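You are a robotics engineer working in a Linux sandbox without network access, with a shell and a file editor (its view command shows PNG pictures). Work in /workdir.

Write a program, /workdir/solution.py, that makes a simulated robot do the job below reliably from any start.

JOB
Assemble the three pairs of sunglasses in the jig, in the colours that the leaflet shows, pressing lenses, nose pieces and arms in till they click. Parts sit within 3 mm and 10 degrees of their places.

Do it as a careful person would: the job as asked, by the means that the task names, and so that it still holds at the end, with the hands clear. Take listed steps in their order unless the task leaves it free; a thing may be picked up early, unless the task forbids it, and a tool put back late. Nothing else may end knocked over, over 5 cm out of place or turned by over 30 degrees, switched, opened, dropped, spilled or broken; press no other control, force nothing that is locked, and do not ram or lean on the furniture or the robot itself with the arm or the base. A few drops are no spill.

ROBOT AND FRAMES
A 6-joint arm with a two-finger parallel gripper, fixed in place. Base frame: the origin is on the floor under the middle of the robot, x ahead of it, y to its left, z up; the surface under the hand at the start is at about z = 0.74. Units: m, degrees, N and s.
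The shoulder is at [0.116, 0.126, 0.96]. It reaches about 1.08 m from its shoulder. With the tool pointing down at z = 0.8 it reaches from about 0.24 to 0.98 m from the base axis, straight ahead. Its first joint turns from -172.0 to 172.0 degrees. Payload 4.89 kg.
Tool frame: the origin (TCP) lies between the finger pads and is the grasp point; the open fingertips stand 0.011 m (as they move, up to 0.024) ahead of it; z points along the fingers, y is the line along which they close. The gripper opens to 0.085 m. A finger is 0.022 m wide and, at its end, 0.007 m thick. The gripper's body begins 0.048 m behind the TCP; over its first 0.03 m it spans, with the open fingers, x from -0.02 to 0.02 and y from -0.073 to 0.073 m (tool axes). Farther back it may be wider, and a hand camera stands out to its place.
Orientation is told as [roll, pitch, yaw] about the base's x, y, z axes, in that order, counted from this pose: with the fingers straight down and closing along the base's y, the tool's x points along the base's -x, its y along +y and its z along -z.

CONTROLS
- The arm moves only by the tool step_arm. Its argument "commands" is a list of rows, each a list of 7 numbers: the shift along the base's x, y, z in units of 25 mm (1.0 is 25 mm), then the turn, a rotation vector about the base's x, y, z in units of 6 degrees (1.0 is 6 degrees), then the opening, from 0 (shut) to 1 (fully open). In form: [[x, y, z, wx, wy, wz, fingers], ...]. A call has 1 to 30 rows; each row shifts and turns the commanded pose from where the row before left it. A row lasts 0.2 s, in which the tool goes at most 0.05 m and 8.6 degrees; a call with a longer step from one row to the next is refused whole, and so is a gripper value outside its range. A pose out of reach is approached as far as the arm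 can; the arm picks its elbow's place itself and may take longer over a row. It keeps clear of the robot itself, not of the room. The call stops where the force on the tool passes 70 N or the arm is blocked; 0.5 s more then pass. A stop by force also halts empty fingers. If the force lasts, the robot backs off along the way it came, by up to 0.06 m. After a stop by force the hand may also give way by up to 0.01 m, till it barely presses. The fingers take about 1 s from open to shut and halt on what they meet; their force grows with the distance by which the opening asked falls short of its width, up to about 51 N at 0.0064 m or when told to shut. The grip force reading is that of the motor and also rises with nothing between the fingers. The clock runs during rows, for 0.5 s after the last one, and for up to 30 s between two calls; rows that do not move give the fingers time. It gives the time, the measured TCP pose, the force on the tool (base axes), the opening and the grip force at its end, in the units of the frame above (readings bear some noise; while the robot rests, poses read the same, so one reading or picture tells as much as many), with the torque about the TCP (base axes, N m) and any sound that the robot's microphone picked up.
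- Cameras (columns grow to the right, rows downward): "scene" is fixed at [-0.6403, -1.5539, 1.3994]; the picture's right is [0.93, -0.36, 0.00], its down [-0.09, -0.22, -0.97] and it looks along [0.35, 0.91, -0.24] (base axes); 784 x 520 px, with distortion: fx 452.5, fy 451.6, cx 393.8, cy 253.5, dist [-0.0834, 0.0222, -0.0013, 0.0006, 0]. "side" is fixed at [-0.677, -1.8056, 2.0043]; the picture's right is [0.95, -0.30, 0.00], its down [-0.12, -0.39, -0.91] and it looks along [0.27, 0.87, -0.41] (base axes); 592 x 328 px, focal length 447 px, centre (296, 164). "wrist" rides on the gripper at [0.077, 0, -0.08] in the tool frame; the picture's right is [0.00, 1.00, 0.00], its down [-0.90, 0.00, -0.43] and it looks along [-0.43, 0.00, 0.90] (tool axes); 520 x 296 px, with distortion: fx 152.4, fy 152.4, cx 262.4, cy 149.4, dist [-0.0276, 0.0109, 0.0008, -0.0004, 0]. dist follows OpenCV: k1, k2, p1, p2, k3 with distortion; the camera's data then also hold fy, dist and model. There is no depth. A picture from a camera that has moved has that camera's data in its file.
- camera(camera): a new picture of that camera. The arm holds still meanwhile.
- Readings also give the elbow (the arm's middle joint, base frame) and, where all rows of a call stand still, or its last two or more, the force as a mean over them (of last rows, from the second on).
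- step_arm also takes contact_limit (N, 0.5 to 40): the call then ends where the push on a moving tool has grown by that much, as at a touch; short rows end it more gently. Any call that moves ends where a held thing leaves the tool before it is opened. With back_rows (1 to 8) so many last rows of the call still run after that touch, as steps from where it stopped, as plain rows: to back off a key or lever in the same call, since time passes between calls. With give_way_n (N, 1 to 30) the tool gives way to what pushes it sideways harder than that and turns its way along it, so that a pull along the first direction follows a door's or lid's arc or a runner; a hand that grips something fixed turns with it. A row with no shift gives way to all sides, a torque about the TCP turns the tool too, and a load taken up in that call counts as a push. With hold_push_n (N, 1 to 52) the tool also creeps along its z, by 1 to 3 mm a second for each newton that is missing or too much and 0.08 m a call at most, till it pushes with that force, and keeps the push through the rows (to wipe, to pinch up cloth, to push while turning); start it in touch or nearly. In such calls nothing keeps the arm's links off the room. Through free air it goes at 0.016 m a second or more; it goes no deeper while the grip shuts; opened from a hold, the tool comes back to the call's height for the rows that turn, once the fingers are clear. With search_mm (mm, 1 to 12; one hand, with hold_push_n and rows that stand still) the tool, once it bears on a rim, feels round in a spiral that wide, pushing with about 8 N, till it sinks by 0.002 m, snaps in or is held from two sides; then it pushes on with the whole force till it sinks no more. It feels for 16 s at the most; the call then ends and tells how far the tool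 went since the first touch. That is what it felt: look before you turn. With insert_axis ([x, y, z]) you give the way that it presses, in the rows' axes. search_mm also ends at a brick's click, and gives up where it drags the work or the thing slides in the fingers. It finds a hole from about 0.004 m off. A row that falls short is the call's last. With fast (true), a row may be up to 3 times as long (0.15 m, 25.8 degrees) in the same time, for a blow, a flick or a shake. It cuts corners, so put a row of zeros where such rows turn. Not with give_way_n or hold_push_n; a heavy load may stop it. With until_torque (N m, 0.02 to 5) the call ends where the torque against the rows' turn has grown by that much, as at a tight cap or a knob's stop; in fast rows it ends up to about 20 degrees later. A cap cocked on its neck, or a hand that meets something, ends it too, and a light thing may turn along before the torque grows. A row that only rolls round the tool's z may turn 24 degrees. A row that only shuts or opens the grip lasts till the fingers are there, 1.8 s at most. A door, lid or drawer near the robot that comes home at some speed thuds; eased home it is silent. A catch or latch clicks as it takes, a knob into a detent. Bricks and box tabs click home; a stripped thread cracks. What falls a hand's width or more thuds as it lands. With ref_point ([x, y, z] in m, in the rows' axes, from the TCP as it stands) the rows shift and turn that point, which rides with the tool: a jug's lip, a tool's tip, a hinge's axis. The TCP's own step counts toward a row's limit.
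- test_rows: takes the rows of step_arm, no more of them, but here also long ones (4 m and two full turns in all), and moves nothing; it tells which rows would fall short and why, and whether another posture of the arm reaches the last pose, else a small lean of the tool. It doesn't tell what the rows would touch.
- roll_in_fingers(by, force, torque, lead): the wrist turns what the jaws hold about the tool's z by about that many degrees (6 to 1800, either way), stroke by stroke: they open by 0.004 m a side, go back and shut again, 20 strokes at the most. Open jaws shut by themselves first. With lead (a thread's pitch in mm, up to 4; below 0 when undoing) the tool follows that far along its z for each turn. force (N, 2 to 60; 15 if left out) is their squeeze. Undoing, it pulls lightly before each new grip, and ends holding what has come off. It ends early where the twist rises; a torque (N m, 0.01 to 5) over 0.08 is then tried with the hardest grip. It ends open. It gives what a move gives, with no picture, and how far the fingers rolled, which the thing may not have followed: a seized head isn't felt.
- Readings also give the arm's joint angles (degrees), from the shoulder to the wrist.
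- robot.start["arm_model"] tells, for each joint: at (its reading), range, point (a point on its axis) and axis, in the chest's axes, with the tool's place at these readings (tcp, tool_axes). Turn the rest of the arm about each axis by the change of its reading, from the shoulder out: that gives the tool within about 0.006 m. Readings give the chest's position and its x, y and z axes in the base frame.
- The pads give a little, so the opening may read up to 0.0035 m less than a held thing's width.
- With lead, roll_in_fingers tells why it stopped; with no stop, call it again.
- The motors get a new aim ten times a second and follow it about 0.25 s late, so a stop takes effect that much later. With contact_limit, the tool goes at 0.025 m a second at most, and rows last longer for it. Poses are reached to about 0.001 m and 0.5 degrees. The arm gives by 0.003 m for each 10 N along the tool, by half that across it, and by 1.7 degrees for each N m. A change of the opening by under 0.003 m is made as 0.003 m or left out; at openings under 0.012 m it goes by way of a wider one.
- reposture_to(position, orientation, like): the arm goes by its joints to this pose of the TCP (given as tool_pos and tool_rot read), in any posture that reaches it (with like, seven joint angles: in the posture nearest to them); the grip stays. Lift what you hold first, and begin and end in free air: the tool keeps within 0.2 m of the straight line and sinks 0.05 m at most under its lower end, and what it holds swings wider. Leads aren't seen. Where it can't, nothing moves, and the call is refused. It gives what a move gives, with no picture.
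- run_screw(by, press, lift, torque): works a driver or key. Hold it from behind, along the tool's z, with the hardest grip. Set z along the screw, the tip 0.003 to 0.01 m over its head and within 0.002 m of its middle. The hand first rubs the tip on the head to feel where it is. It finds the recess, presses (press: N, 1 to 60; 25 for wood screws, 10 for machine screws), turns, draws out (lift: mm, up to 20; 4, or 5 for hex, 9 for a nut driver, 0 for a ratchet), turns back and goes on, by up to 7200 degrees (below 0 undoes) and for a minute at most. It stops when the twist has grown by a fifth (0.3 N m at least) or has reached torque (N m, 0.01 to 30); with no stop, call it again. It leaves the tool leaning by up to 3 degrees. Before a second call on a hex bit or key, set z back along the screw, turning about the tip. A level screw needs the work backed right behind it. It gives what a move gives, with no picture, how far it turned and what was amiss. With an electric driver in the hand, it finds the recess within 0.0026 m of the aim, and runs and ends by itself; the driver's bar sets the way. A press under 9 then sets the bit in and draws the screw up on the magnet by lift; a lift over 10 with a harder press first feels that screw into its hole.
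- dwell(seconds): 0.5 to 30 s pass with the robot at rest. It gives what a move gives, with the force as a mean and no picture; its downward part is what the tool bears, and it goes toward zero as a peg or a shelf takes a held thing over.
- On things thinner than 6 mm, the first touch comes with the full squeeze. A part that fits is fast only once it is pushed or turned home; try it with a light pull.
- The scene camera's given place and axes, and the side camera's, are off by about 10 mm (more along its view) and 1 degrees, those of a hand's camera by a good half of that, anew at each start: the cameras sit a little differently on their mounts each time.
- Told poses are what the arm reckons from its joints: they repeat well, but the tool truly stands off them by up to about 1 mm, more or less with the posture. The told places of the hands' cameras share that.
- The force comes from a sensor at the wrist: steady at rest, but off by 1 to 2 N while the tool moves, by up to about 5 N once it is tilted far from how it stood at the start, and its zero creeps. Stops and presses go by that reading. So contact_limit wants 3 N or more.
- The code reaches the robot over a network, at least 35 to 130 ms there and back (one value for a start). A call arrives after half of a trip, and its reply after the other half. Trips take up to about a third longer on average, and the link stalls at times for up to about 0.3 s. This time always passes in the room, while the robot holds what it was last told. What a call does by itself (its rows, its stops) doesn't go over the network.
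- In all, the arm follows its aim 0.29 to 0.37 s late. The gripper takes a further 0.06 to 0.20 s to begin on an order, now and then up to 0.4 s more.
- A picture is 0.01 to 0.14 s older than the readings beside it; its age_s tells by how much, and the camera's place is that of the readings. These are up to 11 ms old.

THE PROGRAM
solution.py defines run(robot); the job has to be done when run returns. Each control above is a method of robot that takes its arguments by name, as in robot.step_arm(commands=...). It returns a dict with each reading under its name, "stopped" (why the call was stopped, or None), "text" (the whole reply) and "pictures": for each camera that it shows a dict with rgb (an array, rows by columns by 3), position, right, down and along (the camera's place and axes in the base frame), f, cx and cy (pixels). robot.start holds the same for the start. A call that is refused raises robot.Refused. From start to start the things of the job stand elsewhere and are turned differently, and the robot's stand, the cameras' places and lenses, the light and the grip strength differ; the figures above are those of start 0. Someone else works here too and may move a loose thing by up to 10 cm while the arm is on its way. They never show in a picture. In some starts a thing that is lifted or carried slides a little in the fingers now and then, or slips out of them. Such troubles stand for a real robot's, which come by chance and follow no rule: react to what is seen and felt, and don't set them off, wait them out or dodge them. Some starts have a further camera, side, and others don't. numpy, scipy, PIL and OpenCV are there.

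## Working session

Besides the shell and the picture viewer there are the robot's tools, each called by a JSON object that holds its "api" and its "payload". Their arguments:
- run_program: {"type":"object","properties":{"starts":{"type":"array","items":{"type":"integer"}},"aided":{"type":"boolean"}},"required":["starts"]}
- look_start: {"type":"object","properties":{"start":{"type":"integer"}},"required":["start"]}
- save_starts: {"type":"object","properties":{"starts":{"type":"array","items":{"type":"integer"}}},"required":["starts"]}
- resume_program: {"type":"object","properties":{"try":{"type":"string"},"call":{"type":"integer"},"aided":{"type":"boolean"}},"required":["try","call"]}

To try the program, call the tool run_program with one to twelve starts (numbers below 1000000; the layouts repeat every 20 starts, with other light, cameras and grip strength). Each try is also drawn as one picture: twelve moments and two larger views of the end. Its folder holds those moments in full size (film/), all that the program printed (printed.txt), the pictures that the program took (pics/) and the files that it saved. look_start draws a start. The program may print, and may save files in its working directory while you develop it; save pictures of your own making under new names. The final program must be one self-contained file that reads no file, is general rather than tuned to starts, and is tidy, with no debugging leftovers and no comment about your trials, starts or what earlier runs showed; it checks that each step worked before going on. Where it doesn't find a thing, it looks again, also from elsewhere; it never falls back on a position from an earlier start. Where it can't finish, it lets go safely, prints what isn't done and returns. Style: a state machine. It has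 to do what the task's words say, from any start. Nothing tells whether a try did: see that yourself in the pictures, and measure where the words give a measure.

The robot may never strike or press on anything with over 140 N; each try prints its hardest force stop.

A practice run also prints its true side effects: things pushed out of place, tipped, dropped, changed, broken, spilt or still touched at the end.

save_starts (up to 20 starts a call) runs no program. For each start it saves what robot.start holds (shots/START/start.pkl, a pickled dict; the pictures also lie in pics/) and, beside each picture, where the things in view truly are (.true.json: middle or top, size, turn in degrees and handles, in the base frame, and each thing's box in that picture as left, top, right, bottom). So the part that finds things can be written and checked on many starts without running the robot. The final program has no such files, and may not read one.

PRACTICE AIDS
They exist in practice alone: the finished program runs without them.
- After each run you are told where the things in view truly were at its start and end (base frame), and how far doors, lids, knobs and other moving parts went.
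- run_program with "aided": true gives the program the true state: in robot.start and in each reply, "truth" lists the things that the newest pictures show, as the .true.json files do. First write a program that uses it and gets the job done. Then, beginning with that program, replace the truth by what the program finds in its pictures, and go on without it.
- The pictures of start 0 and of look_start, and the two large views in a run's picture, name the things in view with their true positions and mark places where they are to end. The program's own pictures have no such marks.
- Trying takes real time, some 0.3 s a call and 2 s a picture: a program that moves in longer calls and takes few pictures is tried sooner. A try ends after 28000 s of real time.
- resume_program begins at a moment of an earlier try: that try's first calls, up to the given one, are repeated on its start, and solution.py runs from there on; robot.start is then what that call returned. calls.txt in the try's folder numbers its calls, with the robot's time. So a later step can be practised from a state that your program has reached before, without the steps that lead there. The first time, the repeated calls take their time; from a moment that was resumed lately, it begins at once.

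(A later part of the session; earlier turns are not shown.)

```bash
cd /workdir && cat src/40_kinds.py src/50_bench.py
```

```text
# ---------------------------------------------------------------- the four kinds of part

@dataclass
class Grip:
    tool: np.ndarray        # the tool's pose in the part's axes
    width: float
    opening: float          # on the way in
    cost: float
    direct: bool = True     # otherwise the part has to be set down and gripped anew
    grounded: bool = False  # the fingertips go down onto what the part lies on


def pinch(point, yaw, pitch, width, along=0.0):
    """The tool pose whose fingertips end at a point, so far along their width."""
    return downward(*point, yaw, pitch) @ shift(-along, 0, -fingertip_reach(width))


def sine(angle):
    return np.sin(np.radians(abs(angle)))


def is_level(pose):
    return tilt_of(pose) < 0.8


def is_standing(pose):
    return pose[2, 1] > 0.9


class Kind:
    """How a kind of part is found, gripped and fitted."""

    palette = PLASTICS
    unlit_share = 30            # the percentage of it that is likely to be free of glints
    symmetries = (0,)
    faces = (np.eye(4),)        # the ways up in which it can lie
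    spread = LEVEL
    least_quality = 0.6
    squeeze = 20.0              # how far the fingers are told to close beyond its width
    lift = 28.0
    detent = 0.0                # how far over its seat it rests until it is pressed in
    top, straddle = 0.0, 0.0    # the height at which it is pressed, and the opening for that
    underside = 0.0             # how far its origin is from what it lies on
    store_looks = ((210, 0, 15),)       # a look is the camera's distance, a yaw and a pitch

    def store(self, bench):
        """The middle of the place where parts of this kind are kept."""
        return apply(bench.jig, [0, 200, 0])

    def close_looks(self, pose):
        return (150, 0, -5), (160, -90, -8), (155, -60, 20)

    def rests(self, bench, part):
        """Where a part that is awkward to grip can be set down."""
        return []

    def guesses(self, bench, view, spot, span):
        """Likely poses of parts that lie on the table or on what stands there."""
        planes = [shift(*spot[:2], bench.table + height + self.underside) @ face
                  for height in (0, PLATE_TOP, POST_TOP) for face in self.faces]
        guesses = []
        for pose in leading([seen for plane in planes for seen in
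                             search(self.solid, view, plane, (span, span), *self.raster)], 45):
            middle, resting = apply(pose, self.solid.middle), bench.settled(self, pose)
            ray, rise = place_of(view.pose) - middle, (apply(resting, self.solid.middle) - middle)[2]
            if abs(rise) < 6.5:
                guesses.append(shift(*ray[:2] * rise / ray[2]) @ resting)
        return guesses[:12]

    def sightings(self, bench, views, guesses):
        """A tilt shows poorly, so a part lies as guessed unless another slant fits clearly better."""
        found = [fit(self.solid, guess, views, self.spread, CLOSE) for guess in guesses]
        for guess in guesses * (len(views) > 1):
            seen = fit(self.solid, guess, views, LOOSE)
            edge = apply(seen.pose, self.solid.points)
            if tilt_of(seen.pose) < 48 and -5 < min(edge[:, 2] - bench.ground(self, edge)) < 7:
                found.append(Sighting(seen.pose, seen.quality - 0.08))
        return found

    def sight_held(self, view, pose):
        return fit(self.solid, pose, [view], self.in_hand, WIDE, view.fingertips())


class Frame(Kind):
    """Held by the peg on its bridge, and laid between the locators."""

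    name, solid, raster = "frame", FRAME, (2.0, range(0, 360, 6))
    seats = [np.eye(4)]
    in_hand = (3, 1, 0.1, 0.3, 0.3, 10)

    def guesses(self, bench, view, spot, span):
        return [guess @ turn(z=yaw) for guess in super().guesses(bench, view, spot, span)[:5]
                for yaw in (0, 180)]

    def grips(self, pose):
        for pitch, yaw in itertools.product((0, -12, -18, -24), range(0, 360, 15)):
            point = (0, PEG_Y, RIM_TOP + 1.0 + 5 * sine(pitch))
            yield Grip(pinch(point, yaw, pitch, PEG_WIDTH, 6 * bool(pitch)), PEG_WIDTH, 14, -pitch)


class Lens(Kind):
    """Held by its edges, let into its rim and pressed in with the fingertips."""

    name, solid, raster = "lens", LENS, (1.5, range(0, 180, 10))
    seats = [shift(side * RIM_X, 0, LENS_SEAT) for side in SIDES]
    palette, unlit_share, symmetries = TINTS, 15, (0, 180)
    store_looks = (160, -90, -8), (165, -90, 20)
    in_hand = (3, 0, 0, 0, 0, 0)
    squeeze, detent, underside, top, straddle = 4.0, 1.2, LENS_UNDER, LENS_OVER, 22.0

    # The planes in which it can lean on a post.
    LEANS = [turn(z=way) @ shift(12) @ turn(y=tilt) @ shift(out, 0, LENS_UNDER)
             for way in range(0, 360, 30) for tilt, out in ((34, 3), (24, 16))]

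    def store(self, bench):
        return apply(bench.board, [0, 0, POST_TOP])

    def rests(self, bench, part):
        free = [post @ shift(z=LENS_UNDER) @ turn(z=90) for post in bench.posts()
                if all(other is part or apart(other.pose, post) > 48 for other in bench.parts)]
        return sorted(free, key=lambda post: apart(post, part.pose))[:2]

    def guesses(self, bench, view, spot, span):
        guesses = super().guesses(bench, view, spot, span)
        for post in bench.posts():
            if apart(post, shift(*spot)) < span + 20:
                guesses += leading([seen for lean in self.LEANS for seen in
                                    search(LENS, view, post @ lean, (10, 8), *self.raster)], 6)
        return guesses

    def sight_held(self, view, pose):
        """It is taken to be turned as it was picked up, unless another turn fits clearly better."""
        seen = super().sight_held(view, pose)
        turned = fit(LENS, pose, [view], (3, 1, 0.15, 0.2, 3, 5), WIDE, view.fingertips())
        clearly = np.linalg.norm(turn_between(pose, turned.pose)) > 4
        return turned if clearly and turned.quality > seen.quality + 0.1 else seen

    def overhang(self, pose):
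        """The spot of a lens that overhangs its seat most, and the heading of its edge there."""
        edge = apply(pose, LENS.points)[:, :2]
        size = np.linalg.norm(2 * edge / [LENS_LONG, LENS_SHORT], LENS_POWER, axis=1)
        most = np.argmax(np.linalg.norm(edge, axis=1) * (1 - 1 / size))
        x, y, _ = LENS.directions[most]
        return LENS.points[most] * [1, 1, 0] - [2 * y, -2 * x, 0], np.degrees(np.arctan2(-x, y))

    def grips(self, pose):
        for yaw, pitch, along, (depth, shallow), gap in itertools.product(
                (0, 180, 90, -90), (0, 10, -10, 20, -20, 30, -30), (0, 4, -4, 7, -7),
                ((4.0, 0), (3.0, 1.5), (0.5, 12)), (7, 4.5)):
            width = LENS_LONG if yaw % 180 else LENS_SHORT
            grounded = depth < LENS_UNDER
            direct = is_level(pose) and width == LENS_SHORT and pitch == 0
            if not (grounded and (pitch or tilt_of(pose) > 14)):
                yield Grip(pinch((0, 0, -depth), yaw, pitch, width, along), width, width + gap,
                           shallow + 6 * (not direct) + abs(pitch) / 20 + (along / 4.5) ** 2
                           + (7 - gap) / 2, direct, grounded)


class Nose(Kind):
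    """Held across its pads and pressed onto the peg."""

    name, solid, raster = "nose piece", NOSE, (1.2, range(0, 360, 12))
    seats = [shift(0, PEG_Y, RIM_TOP)]
    palette = {}
    spread = (20, 20, 0.3, 0.3, 0.3, 20)
    least_quality = 0.55
    in_hand = (3, 1, 0.15, 0.2, 0.5, 1)
    detent, top = 2.2, NOSE_HIGH

    def grips(self, pose):
        for pitch, yaw, gap, along in itertools.product((0, -12, -22), (90, -90), (11, 5), (0, 6, -6)):
            point = (0, -4, max(2.8, 1.0 + (11 - along) * sine(pitch)))
            yield Grip(pinch(point, yaw, pitch, NOSE_WIDTH, along), NOSE_WIDTH, NOSE_WIDTH + gap,
                       point[2] - pitch + (11 - gap) / 3 + abs(along) / 2)


class Arm(Kind):
    """Drawn from the rack by its bend and pressed into its socket.

    One that has fallen is laid across two lens posts, taken from there at a slant and racked again.
    """

    name, solid, raster = "arm", ARM, (2.0, range(0, 360, 3))
    seats = [shift(side * SOCKET_X, SOCKET_Y, SOCKET_FLOOR) @ UPRIGHT for side in SIDES]
    faces = np.eye(4), turn(y=180)
    store_looks = (210, -70, 0), (210, -110, 0)
    least_quality = 0.5
    lift, detent, underside = 50.0, 2.5, ARM_THICK / 2

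    def store(self, bench):
        return apply(bench.rack, [0, 0, 110])

    def close_looks(self, pose):
        return self.store_looks if is_standing(pose) else np.add(super().close_looks(pose), (30, 0, 0))

    def rests(self, bench, part):
        across = [bench.board @ shift(24, y, POST_TOP + self.underside) @ turn(z=90)
                  @ self.faces[int(part.pose[2, 2] < 0)] for y in POST_ROWS]
        if not any(abs(pose - part.pose)[:3, :3].max() < 0.3 and apart(pose, part.pose) < 15
                   for pose in across):
            return across
        return [slot for slot in bench.slots()
                if all(other is part or apart(other.pose, slot) > 15 for other in bench.parts)]

    def guesses(self, bench, view, spot, span):
        racked = [slot @ turn(z=-2) for slot in bench.slots() if apart(slot, shift(*spot)) < span + 20]
        if spot[2] > bench.table + RACK_TOP + 15:
            return racked
        return racked + super().guesses(bench, view, spot, span + ARM_LONG / 2)

    def sightings(self, bench, views, guesses):
        return ([fit(ARM, guess, views, (1, 1, 0, 2, 2, 2), CLOSE) for guess in filter(is_standing, guesses)]
                + super().sightings(bench, views, [guess for guess in guesses if not is_standing(guess)]))

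    def sight_held(self, view, pose):
        """Its sides tell how it leans one way; seen edge-on, only its shoulder tells the other."""
        eye = apply(inverse(pose), place_of(view.pose))
        edge_on = abs(eye[0]) > abs(eye[2])
        seen = fit(ARM, pose, [view], (0, 0.5, 0, 1, 0, not edge_on), CLOSE, view.fingertips())
        end = fit(SHOULDERS[int(eye[0] > 0)], seen.pose, [view], (0, 0, 0, 0, 10, 0), WIDE,
                  view.fingertips())
        return Sighting(end.pose if edge_on and end.quality > 0.5 else seen.pose, seen.quality)

    def grips(self, pose):
        if is_standing(pose):
            for yaw, pitch in itertools.product((90, -90), (0, 12, -12, 24, -24)):
                tool = inverse(UPRIGHT) @ pinch((0, -2, 105), yaw, pitch, ARM_THICK) @ shift(z=10)
                yield Grip(tool, ARM_THICK, 17, 3.0 * (yaw < 0) + abs(pitch) / 4)
            return
        face = self.faces[int(pose[2, 2] < 0)]
        for y, pitch in itertools.product((66, 60), (45, 38, 52)):
            yield Grip(face @ pinch((0, y, -5), 90, pitch, 9), 9, 22, abs(pitch - 45) / 7, False)
        for y, yaw, gap in itertools.product((62, 48, 76, 34, 90, 20), (90, -90), (14, 6)):
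            width = np.interp(y, (8.5, 100), (12, 7.2))
            yield Grip(face @ pinch((0, y, -1), yaw, 0, width), width, width + gap,
                       abs(y - 62) / 7 + (14 - gap) / 2, False, True)


FRAMES, LENSES, NOSES, ARMS = KINDS = Frame(), Lens(), Nose(), Arm()
# ---------------------------------------------------------------- the bench

WRIST_BOXES = [(-46, 46, -46, 46, -290, -75), (20, 108, -38, 38, -135, -58)]    # wrist, camera


@dataclass(eq=False)
class Part:
    kind: Kind
    shade: np.ndarray       # the darkest that it has looked, since glints only brighten it
    pose: np.ndarray
    quality: float
    sure: bool              # it has been seen from several sides
    fitted: bool = False

    def colour(self):
        return colour_name(self.shade, self.kind.palette)

    def middle(self):
        return apply(self.pose, self.kind.solid.middle)

    def overlaps(self, other):
        body = apply(inverse(other.pose) @ self.pose, self.kind.solid.body)
        inside = (other.kind.solid.height_at(body[:, :2]) > 0) & (abs(body[:, 2]) < 6)
        return inside.mean() > 0.2 or np.linalg.norm(other.middle() - self.middle()) < 22


class Bench:
    """What is known to be on the table, and how the hand gets about and looks at it."""

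    def __init__(self, hand):
        self.hand, self.parts, self.table, self.left_edge = hand, [], TABLE_ABOUT, np.inf
        self.jig = self.board = self.rack = self.leaflet = self.grey = None

    def posts(self):
        return [self.board @ post for post in POSTS]

    def slots(self):
        return [self.rack @ slot for slot in SLOTS]

    def fixtures(self):
        return ([(PLATE, self.jig), (LOCATORS, self.jig), (BOARD, self.board), (RACK, self.rack)]
                + [(POST, post) for post in self.posts()])

    def ground(self, kind, points):
        """The level of whatever a part of this kind could lie on at these points."""
        level = np.full(len(points), self.table)
        for solid, pose in self.fixtures() + [
                (part.kind.solid, part.pose) for part in self.parts
                if is_level(part.pose) and (part.fitted or part.sure and part.kind is not kind)]:
            height = solid.height_at(apply(inverse(pose), points)[:, :2])
            level = np.maximum(level, (height > 0) * (pose[2, 3] + solid.floor + height))
        return level

    def settled(self, kind, pose):
        """How a part comes to rest, straight over or under a level pose."""
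        body = apply(pose, kind.solid.body[::1 + len(kind.solid.body) // 250])
        middle = body.mean(0)
        level, *slope = linprog([1, 0, 0], -np.c_[np.ones(len(body)), (body - middle)[:, :2]],
                                -self.ground(kind, body), bounds=[(0, None)] + 2 * [(-0.6, 0.6)]).x
        tilt = turn(*np.degrees(np.arctan([slope[1], -slope[0]])))
        return shift(z=level + kind.underside - pose[2, 3]) @ shift(*middle) @ tilt @ shift(*-middle) @ pose

    def obstacles(self, but):
        """All that is in the way; the hand goes among the racked arms only to take one."""
        return (self.fixtures() + [(STAND, self.leaflet)]
                + [(part.kind.solid, part.pose) for part in self.parts if part is not but]
                + [(FULL_RACK, self.rack)] * (but is None))

    def clear(self, tool, opening, margin, but=None, load=()):
        """Whether the hand at this pose, with the boxes of its load, touches nothing."""
        boxes = np.sort(np.reshape(hand_boxes(opening) + WRIST_BOXES + list(load), (-1, 3, 2)))
        boxes = boxes + [-margin, margin]
        corners = apply(tool, box_corners(boxes).reshape(-1, 3))
        if corners[:, 2].min() < self.table or corners[:, 1].max() > self.left_edge:
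            return False
        for solid, pose in self.obstacles(but):
            if apart(pose, tool) < solid.radius + 220:
                edges = apply(inverse(tool) @ pose, solid.points)[:, None]
                if (solid.contains(apply(inverse(pose), corners)).any()
                        or ((edges > boxes[..., 0]) & (edges < boxes[..., 1])).all(2).any()):
                    return False
        return True

    def travel(self, goal, part=None, held=None):
        """Goes up, across and down to a pose, as low as is clear for the hand and its part."""
        hand, load = self.hand, []
        if part:
            points = apply(held, part.kind.solid.points)
            load = [np.c_[points.min(0), points.max(0)].ravel()]
        lowest = max(hand.aim[2, 3], goal[2, 3])
        for height in np.arange(lowest, lowest + 400, 12):
            way = hand.path(*(hand.drawn_in(at_height(end, height)) for end in (hand.aim, goal)), 15.0)
            if all(self.clear(pose, opening, 6.0, part, load)
                   for pose in way for opening in {round(hand.opening), round(hand.asked)}):
                break
        else:
            raise Setback("there is no clear way")
        for pose in (way[0], way[-1]):
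            if height > min(hand.aim[2, 3], goal[2, 3]) and abs(pose - hand.aim).max() > 0.02:
                hand.glide(pose)
        hand.glide(goal)

    def view_of(self, spot, distance, yaw, pitch):
        """Takes a picture of a spot, from as near to the wished-for pose as there is room."""
        self.hand.asked = FULL_OPENING
        changes = sorted(itertools.product(range(0, 200, 20), (0, -40, 40, -90, 90), (0, -15, -30, -50)),
                         key=lambda change: change[0] + abs(change[1]) - 1.5 * change[2])
        for further, swing, nod in changes:
            tool = (downward(*spot, yaw + swing, pitch + nod)
                    @ shift(*-apply(self.hand.mount, [0, 0, distance + further])))
            if self.clear(tool, FULL_OPENING, 14.0) and self.hand.reaches(tool):
                self.travel(tool)
                return self.hand.view()
        raise Setback("there is no room to look")

    def look_for(self, kind, spot, span, looks, guesses=()):
        """Looks for parts of a kind around a spot, and returns those that are new."""
        views = [self.view_of(spot, *look) for look in looks]
        guesses = list(guesses) + kind.guesses(self, views[-1], spot, span)
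        return self.take_note(kind, kind.sightings(self, views, guesses), views)

    def look_again(self, part, swing):
        """Replaces what is known of a loose part by what close looks show."""
        self.parts.remove(part)
        looks = np.add(part.kind.close_looks(part.pose), (0, swing, 0))
        return self.look_for(part.kind, part.middle(), 24, looks, [part.pose])

    def take_note(self, kind, sightings, views):
        """Adds the sightings that are clear, of a likely colour and not already known."""
        new = []
        for seen in sorted(sightings, key=lambda seen: -seen.quality):
            if seen.quality < kind.least_quality:
                break
            shade = min((colour_at(apply(seen.pose, kind.solid.body), [view], kind.unlit_share)
                         for view in views), key=sum) / self.grey
            part = Part(kind, shade, seen.pose, seen.quality, len(views) > 1)
            if ((kind is not LENSES or colour_gap(shade, TINTS[part.colour()]) < 0.5)
                    and not any(part.overlaps(other) for other in self.parts if other.kind is kind)):
                self.parts.append(part)
                new.append(part)
        return new

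    def stations(self, near):
        """Spots from which the whole table is seen, the nearest first."""
        spots = [apply(self.jig, [x, y, 0]) for x in (-150, 20, 190, 310) for y in range(-420, 700, 190)
                 if x < 300 or y > 0]
        spots = [spot for spot in spots if spot[1] < self.left_edge
                 and not STAND.contains(apply(inverse(self.leaflet), spot + [-60, 0, 5]))]
        return sorted(spots, key=lambda spot: np.linalg.norm(spot - near))
```

```bash
cd /workdir && cat src/60_machine.py
```

```text
# ---------------------------------------------------------------- the state machine

TRIES = 10                  # for each part, and for getting ready
NUDGES = 12
PRESS_FORCE = 54.0
HOVER = 14.0
SEARCH_LOOKS = (210, 0, 15), (240, -60, 0)
SWINGS = (0, 80, -40)       # each new look at a thing comes from another side


@dataclass(eq=False)
class Task:
    kind: Kind
    colour: str
    nest: int
    seat: np.ndarray        # in the axes of the frame
    tries: int = 0
    put_off: int = 0
    nudges: int = 0
    done: bool = False

    def __str__(self):
        return f"{self.colour} {self.kind.name} of pair {self.nest + 1}".strip()

    def candidates(self, parts):
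        return [part for part in parts
                if not part.fitted and (part.kind, part.colour()) == (self.kind, self.colour)]


def bother(part):
    """Ranks parts by how handy they are. The rack is emptied from its near end."""
    if is_standing(part.pose):
        return part.pose[0, 3] + 1000 * (part.quality < part.kind.least_quality)
    return tilt_of(part.pose) / 100 - part.quality


class Assembly:
    """Each state is a method that does one step, checks it and returns the next state.

    survey -> calibrate -> take_stock -> read_leaflet -> choose
    choose -> find -> plan -> pick -> gauge -> align -> set_in -> (press) -> check -> choose
    choose -> inspect -> finish; a Setback leads to recover.
    """

    def __init__(self, robot):
        self.robot, self.hand = robot, Hand(robot)
        self.bench = Bench(self.hand)
        self.tasks, self.frames, self.false_starts = [], {}, 0
        self.task = self.part = self.grip = self.held = self.seat = self.rest = self.lost_at = None
        self.stuck = False

    def run(self):
        state = self.survey
        while state:
            try:
                state = state()
            except (Setback, self.robot.Refused) as trouble:
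                print(f"{self.task or 'getting ready'}: {trouble}")
                state = self.finish if state == self.recover else self.recover

    # ---- getting ready

    def survey(self):
        """Finds the jig from high above, with the camera's mount as it is told."""
        hand, bench = self.hand, self.bench
        hand.asked, height = FULL_OPENING, bench.table + 280 + 15 * self.false_starts
        hand.glide(at_height(hand.aim, height))
        for x, y in itertools.product((560, 680), (-50, -300, 200)):
            hand.glide(downward(x, y, height))
            seen = sight_jig(hand.view(), bench.table)
            if seen.quality > 0.5:
                bench.jig = at_height(seen.pose, bench.table)
                return self.calibrate
        raise Setback("the jig is not to be seen")

    def calibrate(self):
        """Views the empty jig from all sides and feels its height."""
        hand, bench, views = self.hand, self.bench, []
        hand.glide(at_height(bench.jig @ downward(-40, 0, 0), hand.aim[2, 3]))
        for x, z, yaw, pitch in ((-70, 90, -150, 0), (-20, 80, -90, 0), (-40, 90, 0, -25),
                                 (-40, 110, 0, 20), (-70, 90, 125, 0), (-20, 80, 75, 0),
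                                 (-40, 70, 0, 0)):
            hand.glide(bench.jig @ downward(x, 0, z, yaw, pitch))
            views.append(hand.view())
        hand.grip(0)
        hand.glide(bench.jig @ pinch((-42, 0, PLATE_TOP + 12), 0, 0, 0))
        if not hand.feel([0, 0, -24]):
            raise Setback("the jig was not felt")
        bench.table = hand.pose[2, 3] - fingertip_reach(0) - PLATE_TOP
        hand.lift(50)
        hand.correction, bench.jig = calibrate(views, at_height(bench.jig, bench.table))
        hand.mount = inverse(views[-1].tool) @ views[-1].pose
        bench.grey = colour_at(apply(bench.jig, PLATE.body), views)
        return self.take_stock

    def take_stock(self):
        """Finds the leaflet, the table's edge, and the rack and lens board with what they hold."""
        hand, bench, views = self.hand, self.bench, []
        hand.asked = FULL_OPENING
        for pose in ((-40, -40, 220, 0, -45), (-10, 60, 200, -15, -40), (-60, 380, 250),
                     (-45, -200, 250), (-45, -300, 250)):
            hand.glide(bench.jig @ shift(-10 * self.false_starts) @ downward(*pose))
            views.append(hand.view())
        seen = [sight_leaflet(views[1::-1], bench.jig), sight_fixture(BOARD, views[3:], bench.jig),
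                sight_fixture(RACK, views[3:], bench.jig)]
        if min(sighting.quality for sighting in seen) < 0.45:
            raise Setback("the leaflet, the lens board or the rack is not to be seen")
        bench.leaflet, bench.board, bench.rack = (sighting.pose for sighting in seen)
        bench.left_edge = left_edge(views[2], bench.jig)
        for kind, swing in itertools.product((ARMS, LENSES), SWINGS):
            if sum(part.kind is kind for part in bench.parts) < len(NESTS) * len(kind.seats):
                bench.look_for(kind, kind.store(bench), 130, np.add(kind.store_looks, (0, swing, 0)))
        return self.read_leaflet

    def read_leaflet(self):
        """Reads each pair's colours, and lists the work in the leaflet's order."""
        bench = self.bench
        yaw, further = yaw_of(bench.leaflet), 8 * self.false_starts
        views = [bench.view_of(place_of(bench.leaflet @ drawing), 135 + further, yaw, -35)
                 for drawing in (PLAN_ON_PAGE @ shift(x=15), SKETCH_ON_PAGE)]
        colours = read_colours(bench.leaflet, *views)
        self.tasks = [Task(kind, next((name for name in colours[nest] if name in kind.palette), ""),
                           nest, seat)
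                      for kind in KINDS for nest in reversed(range(len(NESTS))) for seat in kind.seats]
        return self.choose

    # ---- one part

    def choose(self):
        """Takes the kinds in their order; a part for which there was no room waits for its like."""
        self.part = self.held = self.lost_at = None
        tasks = [task for task in self.tasks if not task.done and task.tries < TRIES
                 and (task.kind is FRAMES or task.nest in self.frames)]
        self.task = min(tasks, default=None, key=lambda task: (
            KINDS.index(task.kind), task.put_off,
            min(map(bother, task.candidates(self.bench.parts)), default=np.inf)))
        return self.find if self.task else self.inspect

    def find(self):
        """Looks closely at a part that is known, and searches the table while there is none."""
        bench, task, kind = self.bench, self.task, self.task.kind
        near = kind.store(bench) if self.lost_at is None else self.lost_at
        searches = [(spot, [look]) for look in SEARCH_LOOKS for spot in bench.stations(near)]
        searches[:0] = [(near, SEARCH_LOOKS[::-1]), (kind.store(bench), kind.store_looks)]
        doubts = 0
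        while searches and doubts < 30:
            known = (task.candidates(bench.parts)
                     or [part for part in bench.parts if part.kind is kind and not part.sure])
            if not known:
                spot, looks = searches.pop(0)
                bench.look_for(kind, spot, 130, np.add(looks, (0, 10 * task.tries, 0)))
                continue
            likely = min(known, key=bother)
            seen = bench.look_again(likely, SWINGS[(task.tries + doubts) % len(SWINGS)])
            self.part = min(task.candidates(seen), key=bother, default=None)
            if self.part:
                return self.plan
            doubts += 1
            if doubts == 1:
                searches.insert(0, (likely.middle(), SEARCH_LOOKS[::-1]))
        for part in bench.parts:
            part.sure &= part.fitted or part.kind is not kind
        task.tries += TRIES // 3
        raise Setback("it is not to be found")

    def frame_pose(self):
        frame = self.frames.get(self.task.nest)
        return frame.pose if frame else self.bench.jig @ NESTS[self.task.nest]

    def plan(self):
        """Chooses the best grip for which there is room, both here and where the part goes."""
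        hand, bench, part = self.hand, self.bench, self.part
        rests = part.kind.rests(bench, part)
        options = []
        for grip, yaw in itertools.product(part.kind.grips(part.pose), part.kind.symmetries):
            for goal in [self.frame_pose() @ self.task.seat] if grip.direct else rests:
                ends = part.pose @ grip.tool, goal @ turn(z=yaw) @ grip.tool
                awkward = sum((hand.wrist_roll(end) / 120) ** 2 + tilt_of(end) / 15 for end in ends)
                options.append((grip.cost + awkward, grip, goal, yaw, ends))
        for _, grip, goal, yaw, (take, leave) in sorted(options, key=lambda option: option[0]):
            lowest = take @ shift(z=-1.0 * grip.grounded)
            if (bench.clear(lowest, grip.opening, 0.6, part) and bench.clear(lowest, grip.width, 0.3, part)
                    and bench.clear(take @ shift(z=-25), grip.opening, 5.0, part)
                    and bench.clear(shift(z=HOVER) @ leave, grip.opening, 6.0, part)
                    and all(map(hand.reaches, (take, shift(z=part.kind.lift) @ take, leave)))):
                self.grip, self.seat, self.rest = grip, self.task.seat @ turn(z=yaw), goal @ turn(z=yaw)
                return self.pick
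        return self.put_off

    def put_off(self):
        """There is no room to grip the part: makes sure of what is in the way, and turns to others."""
        print(f"{self.task}: there is no room to grip it")
        self.task.put_off += 1
        self.task.tries += 1
        self.part.quality /= 2
        for other in list(self.bench.parts):
            if (other is not self.part and not other.fitted
                    and min(apart(other.pose, self.part.pose), apart(other.pose, self.frame_pose())) < 90):
                self.bench.look_again(other, SWINGS[self.task.put_off % len(SWINGS)])
        return self.choose

    def pick(self):
        hand, part, grip = self.hand, self.part, self.grip
        self.lost_at = part.middle()
        hand.asked = max(grip.opening + 16, 30)
        self.bench.travel(part.pose @ grip.tool @ shift(z=-part.kind.lift))
        seen = fit(part.kind.solid, part.pose, [hand.view()], (1, 1, 0, 0, 0, 1), CLOSE)
        if seen.quality < 0.55 * part.quality:
            raise Setback("it is no longer where it was")
        part.pose = seen.pose
        take = part.pose @ grip.tool
        hand.asked = grip.opening
        hand.glide(take @ shift(z=14 - part.kind.lift))
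        touched = hand.feel((take @ shift(z=4.0 * grip.grounded) - hand.aim)[:3, 3], 4.0)
        if touched and (inverse(take) @ hand.pose)[2, 3] < -1.8:
            raise Setback("the fingers met something on the way in")
        hand.grip(grip.width - part.kind.squeeze)
        if not hand.holds(grip.width):
            raise Setback("the fingers missed it")
        held = inverse(hand.pose) @ part.pose
        self.held, self.stuck = shift(y=-(held @ grip.tool)[1, 3]) @ held, False
        hand.lift(part.kind.lift)
        return self.gauge

    def carry(self, goal):
        """Brings the held part to a pose."""
        self.bench.travel(goal @ inverse(self.held), self.part, self.held)
        if not self.hand.holds(self.grip.width):
            raise Setback("it slipped out of the fingers")

    def gauge(self):
        """Measures how the part sits in the fingers; how far an arm hangs down is felt."""
        hand, bench, kind = self.hand, self.bench, self.part.kind
        if not self.grip.direct:
            return self.set_aside
        if kind is LENSES:
            return self.align
        if kind is ARMS:
            self.carry(placed(self.rest, apply(bench.jig, [-70, -127, 18])))
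            if not hand.feel([0, 0, -30], 3.0):
                raise Setback("its end was not felt")
            self.held = inverse(hand.pose) @ at_height(hand.pose @ self.held, bench.table)
            hand.lift(20)
        seen = kind.sight_held(hand.view(), hand.pose @ self.held)
        if seen.quality < 0.3:
            raise Setback("it is not to be seen in the fingers")
        self.held = inverse(hand.pose) @ seen.pose
        return self.align

    def set_aside(self):
        """Puts a part that was awkward to grip where it can be gripped squarely."""
        hand, kind = self.hand, self.part.kind
        self.carry(shift(z=kind.lift - 8) @ self.rest)
        if is_standing(self.rest):
            view = hand.view()
            self.held = inverse(hand.pose) @ kind.sight_held(view, hand.pose @ self.held).pose
            rack = fit(RACK, self.bench.rack, [view], (1, 1, 0, 0, 0, 0.2), FINE).pose
            self.carry(shift(z=kind.lift - 10) @ rack @ inverse(self.bench.rack) @ self.rest)
        hand.feel([0, 0, -kind.lift], 3.0)
        for _ in range(4 * is_standing(self.rest)):
            if (hand.pose @ self.held - self.rest)[2, 3] > 8:
                hand.feel_round()
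        if (hand.pose @ self.held - self.rest)[2, 3] > 8:
            raise Setback("it can't be set down")
        self.let_go()
        self.part.pose, self.part.quality = self.rest, 1.0
        self.task.tries += 1
        return self.find if self.task.tries < TRIES else self.choose

    def let_go(self):
        self.part.pose, self.held = self.hand.pose @ self.held, None
        self.lost_at = self.part.middle()
        self.hand.grip(max(self.grip.width + 6, 14))
        self.hand.lift(self.part.kind.lift)

    def plainest(self, view):
        """The view in which the part shows best over the jig: for a lens, that of its tint."""
        if self.part.kind is not LENSES:
            return view
        grey, frame = self.bench.grey, self.frames[self.task.nest]
        return view.tinted(grey * TINTS[self.part.colour()], [grey, grey * PLASTICS[frame.colour()]])

    def align(self):
        """Holds the part over its seat, and measures both in one picture."""
        hand, kind, frame = self.hand, self.part.kind, self.frames.get(self.task.nest)
        self.carry(shift(z=HOVER + 4 * (kind is ARMS)) @ self.frame_pose() @ self.seat)
        view = hand.view()
        if kind in (FRAMES, LENSES):
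            seen = kind.sight_held(self.plainest(view), hand.pose @ self.held)
            self.held = inverse(hand.pose) @ seen.pose
        view.cover(apply(hand.pose @ self.held, kind.solid.points))
        if frame:
            below = fit(FRAME, frame.pose, [view], LEVEL, CLOSE)
            frame.pose = below.pose
        else:
            below = fit(LOCATORS, self.bench.jig, [view], (1, 1, 0, 0, 0, 0.2), FINE)
            self.bench.jig = below.pose
        if below.quality < 0.3:
            raise Setback("its seat is not to be seen")
        return self.set_in

    def set_in(self):
        """Lowers the part until it touches, trying beside that spot while it doesn't go in."""
        hand, kind = self.hand, self.part.kind
        goal, hand.clicked = self.frame_pose() @ self.seat, False
        beside = [(0, 0, 0)] * (7 if kind is LENSES else 2)
        if kind is not LENSES:
            beside += [apply(turn(z=angle), [radius, 0, 0])
                       for radius in (1.3, 2.6) for angle in (0, 180, 60, 240, 120, 300)]
        hand.glide(at_height(goal @ inverse(self.held), hand.aim[2, 3] - 4))
        for attempt, offset in enumerate(beside):
            if attempt:
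                across = (shift(*offset) @ goal - hand.pose @ self.held)[:2, 3]
                hand.lift(3)
                hand.glide(shift(*0.6 * across) @ hand.aim)
            if not hand.feel([0, 0, -24], 3.0):
                raise Setback("its seat was not felt")
            if kind is not LENSES:
                hand.push(5, 12)
            miss = (hand.pose @ self.held - goal)[:3, 3]
            if (np.linalg.norm(miss[:2]) < 0.45 + 0.08 * attempt if kind is LENSES
                    else hand.clicked or miss[2] < kind.detent + 1.5):
                break
        else:
            raise Setback("it doesn't go into its seat")
        if kind is LENSES:
            frame, plate = self.frames[self.task.nest], self.bench.table + PLATE_TOP
            felt = hand.pose[2, 3] - fingertip_reach(hand.opening) - RIM_TOP
            frame.pose = at_height(frame.pose, np.clip(felt, plate - 0.7, plate + 0.7))
        elif kind is not FRAMES:
            hand.push(PRESS_FORCE, 6)
        if kind is ARMS and not hand.clicked:
            raise Setback("it didn't click")
        self.let_go()
        return self.check if hand.clicked or kind is FRAMES else self.review

    def review(self):
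        """Sees how the part has come to lie, for it may be pressed only if it lies in its seat."""
        hand, part, kind = self.hand, self.part, self.part.kind
        raised = shift(z=kind.detent) @ self.frame_pose() @ self.seat
        hand.asked = 60
        hand.glide(raised @ self.grip.tool @ shift(z=-30))
        view = self.plainest(hand.view())
        guesses = [raised] + leading(search(kind.solid, view, raised, (25, 25), *kind.raster), 2)
        seen = best_fit(kind.solid, guesses, [view], LEVEL, WIDE)
        askew = wrapped(yaw_of(seen.pose) - yaw_of(raised), 360 / len(kind.symmetries))
        part.pose = placed(raised @ turn(z=askew), place_of(seen.pose))
        if apart(part.pose, raised) < 3 and abs(askew) < 10 and not self.stuck:
            return self.press
        if kind is not LENSES or seen.quality < 0.3 or self.task.nudges >= NUDGES:
            raise Setback("it doesn't lie in its seat")
        return self.nudge

    def nudge(self):
        """Draws a lens home by the edge that overhangs its rim, or turns it under two fingertips."""
        hand, pose, goal = self.hand, self.part.pose, self.frame_pose() @ self.seat
        self.task.nudges, self.stuck = self.task.nudges + 1, False
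        spot, outward = LENSES.overhang(inverse(goal) @ pose)
        way = (apply(goal, spot) - apply(pose, spot)) * [1, 1, 0]
        ways = [(pose @ pinch(spot + [0, 0, 8], outward + yaw, 10 * side, 0, -11 * side), 0,
                 shift(*way + 1.5 * unit(way))) for yaw, side in ((0, 1), (180, -1))]
        ways += [(pose @ pinch((0, 0, 8), yaw, 0, LENSES.straddle), LENSES.straddle,
                  at_height(goal, pose[2, 3]) @ inverse(pose)) for yaw in (90, -90)]
        if (abs(wrapped(yaw_of(pose) - yaw_of(goal))) > 3 * apart(pose, goal)) != (self.task.nudges % 3 == 0):
            ways.reverse()
        for onto, opening, stroke in ways:
            if (self.bench.clear(onto, opening, 0.3, self.part)
                    and hand.reaches(onto) and hand.reaches(stroke @ onto)
                    and abs(hand.wrist_roll(stroke @ onto) - hand.wrist_roll(onto)) < 180):
                hand.grip(opening)
                hand.glide(shift(z=10) @ onto)
                hand.feel([0, 0, -22], 3.0)
                hand.move(shift(z=-1.6) @ hand.aim)
                hand.move(stroke @ hand.aim, 1.5)
                hand.leave(14)
                break
        return self.review

    def press(self):
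        """Presses the part with the fingertips till it clicks, unless it is felt to lie too high."""
        hand, kind = self.hand, self.part.kind
        onto = min((self.frame_pose() @ self.seat @ pinch((0, 0, kind.top), yaw, 0, kind.straddle)
                    for yaw in (90, -90)), key=lambda pose: abs(hand.wrist_roll(pose)))
        hand.grip(kind.straddle)
        hand.glide(shift(z=18) @ onto)
        hand.feel([0, 0, -22], 3.0)
        if (hand.pose - onto)[2, 3] < kind.detent + 1.5:
            hand.push(min(PRESS_FORCE, 36 + 6 * self.task.nudges), 5, (3, 6, 0, -3, -6, -10, 10))
        hand.leave(20)
        self.stuck = not hand.clicked
        return self.review if self.stuck else self.check

    def check(self):
        """Sees that the part is in its place."""
        part, goal = self.part, self.frame_pose() @ self.seat
        self.hand.grip(50)
        seen = fit(part.kind.solid, goal, [self.hand.view()], (1, 1, 0, 0, 0, 2), FINE)
        if part.kind is FRAMES:
            if seen.quality < 0.4 or apart(seen.pose, goal) > 2:
                raise Setback("it doesn't lie in its nest")
            self.frames[self.task.nest], goal = part, seen.pose
        part.pose, part.fitted, self.task.done = goal, True, True
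        return self.choose

    # ---- setbacks and the end

    def recover(self):
        hand = self.hand
        if self.task is None:
            self.false_starts += 1
            hand.lift(30)
            return self.survey if self.false_starts < TRIES and not self.tasks else self.finish
        self.task.tries += 1
        if self.held is not None and hand.holds(self.grip.width):
            hand.lift(HOVER)
            return self.gauge if self.task.tries < TRIES else self.put_back
        if self.held is not None:
            self.lost_at = place_of(at_height(hand.pose, self.bench.table))
            self.bench.parts.remove(self.part)
            self.held = None
        hand.grip(hand.opening + 6)
        hand.lift(30)
        return self.find if self.task.tries < TRIES else self.choose

    def put_back(self):
        self.carry(shift(z=self.part.kind.lift) @ self.part.pose)
        self.hand.feel([0, 0, -self.part.kind.lift - 2])
        self.let_go()
        return self.choose

    def inspect(self):
        return self.finish

    def finish(self):
        self.hand.move(at_height(self.hand.aim, self.bench.table + 280))
        undone = [str(task) for task in self.tasks if not task.done]
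        if self.tasks and not undone:
            print("All three pairs are assembled.")
        else:
            print("Not done:", ", ".join(undone) or "the whole job")


def run(robot):
    Assembly(robot).run()
```

```bash
cd /workdir && cat dev/dbg.py dev/x4.py dev/drop.py dev/why.py dev/load.py dev/mk.sh dev/ed.py dev/show.py; ls runs dev
```

```text
# ======== development hooks
import pickle as _pk, time as _time
np.set_printoptions(precision=1, suppress=True, linewidth=170)
_LOG = None
_SHOTS = []
def log(*a):
    global _LOG
    if _LOG is None: _LOG = open('log.txt', 'w')
    print(*a, file=_LOG, flush=True)
def desc(T): return f"{T[:3,3]} y{yaw_of(T):.1f} t{tilt_of(T):.1f}"
def _view(self, tag=''):
    import sys
    r = self.robot.camera(camera="wrist"); pic = r["pictures"]["wrist"]
    tag = tag or '/'.join(sys._getframe(k).f_code.co_name for k in (3, 2, 1))
    self.truth = r.get('truth')
    with open('shots.pk', 'ab') as f:
        _pk.dump(dict(tag=tag, pic=pic, p=self.pose[:3, 3] / 1000, R=self.pose[:3, :3], opening=self.opening / 1000, truth=self.truth, corr=self.correction), f)
    _SHOTS.append(tag)
    v = View(pic, self.pose, self.opening, self.correction); v.n = len(_SHOTS) - 1
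    return v
Hand.view = _view
import sys as _sys
_A = [None]
def _tr(pose, name):
    T = [t for t in (getattr(_A[0].hand, 'truth', None) or []) if name in t['name']]
    if not T: return ''
    c = apply(pose, {'nose': [0, -7, 4.5], 'frame': [0, 0, 6.5], 'arm': [8.4, 68.3, 0]}.get(name, [0, 0, 0]))
    t = min(T, key=lambda t: np.linalg.norm(np.array(t['centre']) * 1000 - c))
    return f"| true-est {np.array(t['centre']) * 1000 - c} y{t['yaw']} t{t['tilt']}"
_NAMES = {id(FRAME): 'frame', id(LENS): 'lens', id(NOSE): 'nose', id(ARM): 'arm', id(LOCATORS): 'loc'}
_fit = fit
def fit(solid, guess, views, *a, **k):
    s = _fit(solid, guess, views, *a, **k); who = _sys._getframe(1).f_code.co_name
    if who in ('pick', 'sight_held', 'align', 'press', 'check', 'inspect', 'review', 'sight_frame'):
        n = _NAMES.get(id(solid), 'arm'); U = inverse(UPRIGHT) if n == 'arm' else np.eye(4)
        log(f"   fit {who} {n} #{views[-1].n} q{s.quality:.2f} {desc(s.pose @ U)} d{(s.pose - guess)[:3, 3]} r{turn_between(guess, s.pose)}", _tr(s.pose, n))
    return s
def _wrap(cls, name, after):
    f = getattr(cls, name)
    def g(self, *a, **k):
        r = f(self, *a, **k); after(self, r, *a); return r
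    setattr(cls, name, g)
def _miss():
    A = _A[0]
    if not A.task or A.seat is None: return ''
    goal = A.frame_pose() @ A.seat
    return f"miss {((A.hand.pose @ (A.held if A.held is not None else shift(z=23.9))) - goal)[:3, 3]}"
_wrap(Hand, 'feel', lambda h, r, *a: log('   feel', r, desc(h.pose), h.force, _miss()))
_wrap(Hand, 'push', lambda h, r, *a: log('   push', a, r, desc(h.pose), 'peak', h.peak, _miss(), setattr(h, 'peak', np.zeros(3)) or ''))
_wrap(Hand, 'grip', lambda h, r, *a: h.squeeze > 3 and log(f'   grip {h.asked:.1f} -> {h.opening:.1f} {h.squeeze}N', desc(h.pose), h.force))
def _read(h, r, reply):
    h.t = reply['t']; h.calls = getattr(h, 'calls', -1) + 1
    if h.force[2] > getattr(h, 'peak', -np.ones(3) * 99)[2]: h.peak = h.force
    for l in reply['text'].split('\n'):
        if l.startswith('heard') or (l.startswith('stopped') and "row's line" not in l): log('   !!', l[:90], desc(h.pose), h.force, h.opening)
_wrap(Hand, 'read', _read)
_wrap(Bench, 'look_for', lambda b, r, kind, spot, span, *a: log(f'   look #{len(_SHOTS) - 1}', kind.name, spot, span, *[f"\n      {p.colour()} {p.shade * 10} q{p.quality:.2f} {desc(p.pose)} {_tr(p.pose, kind.name.split()[0])}" for p in r]))
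class _Count:
    def __init__(self, robot): self.r, self.n = robot, 0
    def __getattr__(self, k):
        a = getattr(self.r, k)
        if k not in ('step_arm', 'camera', 'test_rows', 'dwell'): return a
        def g(**kw):
            self.n += 1; return a(**kw)
        return g
RESUME, MAXFAIL = None, 14
def _dump(A, state):
    b, h = A.bench, A.hand
    ix = lambda l, x: None if x is None or x not in l else l.index(x)
    d = dict(call=A.robot.n, state=state.__name__,
             bench={k: v for k, v in vars(b).items() if k not in ('hand', 'parts')},
             hand={k: getattr(h, k) for k in ('aim', 'asked', 'mount', 'correction', 'clicked')},
             parts=[dict(vars(p), kind=KINDS.index(p.kind)) for p in b.parts], tasks=[dict(vars(t), kind=KINDS.index(t.kind)) for t in A.tasks],
             frames={k: ix(b.parts, p) for k, p in A.frames.items()}, part=ix(b.parts, A.part), task=ix(A.tasks, A.task), grip=A.grip and vars(A.grip),
             own={k: v for k, v in vars(A).items() if v is None or isinstance(v, (np.ndarray, int, float, bool, np.generic))})
    with open('states.pk', 'ab') as f: _pk.dump(d, f)
def _restore(A, run, call):
    with open(f'/workdir/runs/{run}/states.pk', 'rb') as f:
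        d = _pk.load(f)
        while d['call'] != call: d = _pk.load(f)
    vars(A).update(d['own']); vars(A.bench).update(d['bench']); vars(A.hand).update(d['hand'])
    P = A.bench.parts = [_part(p) for p in d['parts']]
    A.tasks = [Task(**dict(t, kind=KINDS[t['kind']])) for t in d['tasks']]
    A.frames = {k: P[i] for k, i in d['frames'].items()}
    A.part = None if d['part'] is None else P[d['part']]; A.task = None if d['task'] is None else A.tasks[d['task']]
    A.grip = d['grip'] and Grip(**d['grip']); A.robot.n = call
    return getattr(A, d['state'])
def _begin(self):
    _A[0] = self
    self.robot = self.hand.robot = _Count(self.robot)
    return _restore(self, *RESUME) if RESUME else self.survey
def _run(self, state=None, until=None):
    state = state or _begin(self)
    while state:
        if until and state.__name__ in until: return state
        t0 = _time.process_time(); log(f"[{self.hand.t:.0f}s c{self.robot.n}] {state.__name__} {self.task or ''}"); _dump(self, state)
        try:
            was = state; state = state()
            if was == self.plan and state == self.pick: g = self.grip; log('   grip', desc(g.tool), g.width, g.opening, round(g.cost, 1), g.direct, g.grounded, 'take', desc(self.part.pose @ g.tool))
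            if was == self.review: g = self.frame_pose() @ self.seat; log('   lies', f'#{len(_SHOTS) - 1}', (self.part.pose - g)[:2, 3], round(wrapped(yaw_of(self.part.pose) - yaw_of(g)), 1), _tr(self.part.pose, self.part.kind.name.split()[0]))
            if was == self.take_stock: log('   edge', self.bench.left_edge - self.bench.jig[1, 3], desc(self.bench.leaflet), desc(self.bench.board), desc(self.bench.jig))
        except (Setback, self.robot.Refused) as trouble:
            print(f"{self.hand.t:.0f}s {state.__name__} {self.task or 'getting ready'}: {str(trouble)[:70]}"); log('   SETBACK', trouble)
            self.failed, state = state, self.finish if state == self.recover else self.recover
            _A.append(1)
            if len(_A) > MAXFAIL: break
        if _time.process_time() - t0 > 8: log('   cpu', round(_time.process_time() - t0))
    _pk.dump(dict(jig=self.bench.jig, leaflet=self.bench.leaflet, board=self.bench.board, rack=self.bench.rack, corr=self.hand.correction, grey=self.bench.grey), open('bench.pk', 'wb'))
    self.hand.view('end')
Assembly.run = _run
def _part(p):
    p = dict(p, kind=KINDS[p['kind']])
    if 'colour' in p: p['shade'] = np.array(p['kind'].palette.get(p.pop('colour'), (1, 1, 1))); p['sure'] = True
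    return Part(**p)
RESUME, MAXFAIL, SEED, DROP = ('021_start0', 1135), 24, 1, ('arm', 'nose piece')
_b = _begin
def _begin(A):
    s = _b(A)
    for t in A.tasks: t.tries = t.put_off = 0
    return s
# drops a carried part at a random moment, once for each task
_rng = np.random.default_rng(SEED); _dropped = set(); _rows = Hand.rows_along
def _rows2(self, poses):
    rows, A = _rows(self, poses), _A[0]
    names = [_sys._getframe(k).f_code.co_name for k in range(1, 6)]
    if ('carry' in names and A.task not in _dropped and A.task.kind.name in DROP and A.grip.direct
            and apart(poses[0], poses[-1]) > 60 and _rng.random() < (0.75 if A.task.kind is ARMS else 1)):
        _dropped.add(A.task); k = max(0, int(_rng.integers(len(rows))) - 1); log('   DROP', k, len(rows), desc(poses[k]))
        A.lose = k + 3
        for r in rows[k:]: r[6] = (self.opening + 9) / 85
        self.cut = poses[min(k + 3, len(poses) - 1)]
        return rows[:k + 3]
    return rows
Hand.rows_along = _rows2
_glide = Hand.glide
def _glide2(self, goal, stride=40.0):
    self.cut = None; _glide(self, goal, stride)
    if self.cut is not None:
        self.aim = self.cut; self.asked = self.opening; raise Setback('DROPPED')
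Hand.glide = _glide2
from load import *
A=machine(sys.argv[1],int(sys.argv[2])); b,h=A.bench,A.hand
print(A.task,desc(A.part.pose))
C=Bench.clear; import collections; why=collections.Counter(); n=[0]
names={id(v):k for k,v in globals().items() if isinstance(v,Solid)}
def clear(self,tool,opening,margin,but=None,load=()):
    r=C(self,tool,opening,margin,but,load)
    if not r:
        O=self.obstacles; obs=O(but); bad=[]
        self.obstacles=lambda but:[]
        if not C(self,tool,opening,margin,but,load): bad=['table']
        else:
          for o in obs:
            self.obstacles=lambda but:[o]
            if not C(self,tool,opening,margin,but,load): bad.append(names[id(o[0])]+str(o[1][:2,3].round()))
        del self.obstacles
        why[(margin,*bad)]+=1
    return r
Bench.clear=clear
R_=Hand.reaches
def reaches(s,g):
    r=R_(s,g)
    if not r: why['roll',round(s.wrist_roll(g))]+=1
    return r
Hand.reaches=reaches
t=time.time(); print(A.plan().__name__, time.time()-t, A.grip and (desc(A.part.pose@A.grip.tool),A.grip.cost)); print(*why.most_common(12),sep='\n')
import glob,pickle,sys,time
import numpy as np
np.set_printoptions(precision=2,suppress=True,linewidth=170)
for _f in sorted(glob.glob('/workdir/src/*.py')): exec(compile(open(_f).read(),_f,'exec'))
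from mont import mont
def tool_of(s):
    T=np.eye(4);T[:3,:3]=s['R'];T[:3,3]=s['p']*1000;return T
def views_of(run,corr=np.eye(4),tag=None):
    return [View(s['pic'],tool_of(s),s['opening']*1000,corr) for s in pickle.load(open(f'/workdir/runs/{run}/shots.pkl','rb')) if tag is None or s['tag']==tag]
def desc(T): return f"{T[:3,3]} yaw {yaw_of(T):.1f} tilt {tilt_of(T):.1f}"
def overlay(view,items,size=300,half=None):
    uv=[view.project(apply(p,s.edges_from(apply(inverse(p),view.pose[:3,3]))[0])) for s,p in items]
    a=np.vstack(uv); c=(a.min(0)+a.max(0))/2; half=half or np.ptp(a,axis=0).max()/2+8; k=size/2/half
    rgb=view.rgb*(0.6+0.4*view.free[...,None])+(1-view.free[...,None])*np.array([0,0,40])
    im=cv2.warpAffine(rgb[...,::-1].clip(0,255).astype(np.uint8),np.array([[k,0,size/2-k*c[0]],[0,k,size/2-k*c[1]]]),(size,size),flags=cv2.INTER_CUBIC)
    for u,col in zip(uv,itertools.cycle([(255,0,255),(0,255,255),(255,255,0)])):
        for q in np.round((u-c)*k+size/2).astype(int):
            if 0<=q[0]<size and 0<=q[1]<size: im[q[1],q[0]]=col
    return im
def shots(run):
    run=glob.glob(f'/workdir/runs/{run}')[0]; out=[]
    with open(run+'/shots.pk','rb') as f:
        while True:
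            try: out.append(pickle.load(f))
            except EOFError: return out
def vs(run,corr=None,tag=None):
    out=[]
    for n,s in enumerate(shots(run)):
        if tag is None or s['tag']==tag:
            v=View(s['pic'],tool_of(s),s['opening']*1000,s['corr'] if corr is None else corr); v.truth=s['truth']; v.tag=s['tag'].replace('/_view',''); v.n=n; out.append(v)
    return out
def bgr(v,txt=None):
    im=v.rgb[...,::-1].clip(0,255).astype(np.uint8).copy(); cv2.putText(im,txt or f"{v.n} {v.tag}",(3,12),0,0.4,(255,0,255),1); return im
def R(s): return f'01[123]_start{s}'
def things(V):
    T={}
    for v in V:
        for t in v.truth or []: T[t['name'],tuple(t['centre'])]=dict(t,c=np.array(t['centre'])*1000)
    return list(T.values())
def states(run):
    out=[]
    with open(glob.glob(f'/workdir/runs/{run}')[0]+'/states.pk','rb') as f:
        while True:
            try: out.append(pickle.load(f))
            except EOFError: return out
class FakeRobot:
    class Refused(Exception): pass
    def __init__(s,n): s.start=pickle.load(open(f'/workdir/shots/{n%20}/start.pkl','rb'))
    def test_rows(s,**k): return dict(text='')
def machine(run,call):
    d=[d for d in states(run) if d['call']==call][-1]
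    A=Assembly(FakeRobot(int(run.split('start')[1])))
    vars(A).update(d['own']); vars(A.bench).update(d['bench']); vars(A.hand).update(d['hand'])
    P = A.bench.parts = [_part(p) for p in d['parts']]
    A.tasks = [Task(**dict(t, kind=KINDS[t['kind']])) for t in d['tasks']]
    A.frames = {k: P[i] for k, i in d['frames'].items()}
    A.part = None if d['part'] is None else P[d['part']]; A.task = None if d['task'] is None else A.tasks[d['task']]
    A.grip = d['grip'] and Grip(**d['grip']); return A
def _part(p):
    p = dict(p, kind=KINDS[p['kind']])
    if 'colour' in p: p['shade'] = np.array(p['kind'].palette.get(p.pop('colour'), (1, 1, 1))); p['sure'] = True
    return Part(**p)
#!/bin/bash
# mk.sh [extra files]: builds solution.py from src plus extras
cd /workdir
python - "$@" <<'P'
import glob,sys
parts=[open(f).read().strip('\n') for f in sorted(glob.glob('src/*.py'))+sys.argv[1:]]
open('solution.py','w').write('\n\n\n'.join(parts)+'\n')
P
python -c "import solution" && wc -l solution.py
def sub(f,a,b,n=1):
    f=_f(f); s=open(f).read(); assert a in s,(f,a); open(f,'w').write(s.replace(a,b) if n==0 else s.replace(a,b,n))
def between(f,a,b,new):
    f=_f(f); s=open(f).read(); i=s.index(a); j=s.index(b,i+1) if b else len(s); open(f,'w').write(s[:i]+new+s[j:])
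def _f(f):
    import glob
    return glob.glob(f'/workdir/src/{f:02d}_*.py')[0] if isinstance(f,int) else f
from load import *
V=vs(sys.argv[1]); idx=eval(sys.argv[2]); ims=[bgr(V[i]) for i in idx]
if len(sys.argv)>5:
    x0,x1,y0,y1=eval(sys.argv[5]); ims=[im[y0:y1,x0:x1] for im in ims]
mont(ims,int(sys.argv[3]),'v/a.png',float(sys.argv[4]))
dev:
cal.pkl
cal0.py
cal1.py
corr.pkl
crop.py
dbg.py
drop.py
e1.py
ed.py
fix.pkl
lay.py
load.py
mk.sh
mont.py
mounts.pkl
rect.py
refine.py
show.py
t.py
t1.py
t2.py
t3.py
t4.py
t5.py
why.py
x1.py
x2.py
x3.py
x4.py
xlib.py

runs:
002_start7
003_start0
004_start0
004_start18
004_start7
005_start0
006_start0
007_start0
008_start0
009_start0
010_start0
011_start15
012_start0
012_start1
012_start2
012_start3
012_start4
012_start5
012_start6
012_start7
012_start8
012_start9
013_start10
013_start11
013_start12
013_start13
013_start14
013_start16
013_start17
013_start18
013_start19
014_start9
015_start2
015_start9
016_start9
017_start9
018_start9
019_start9
020_start9
021_start0
021_start1
021_start2
021_start9
022_start2
023_start9
024_start9
025_start9
026_start9
027_start0
```

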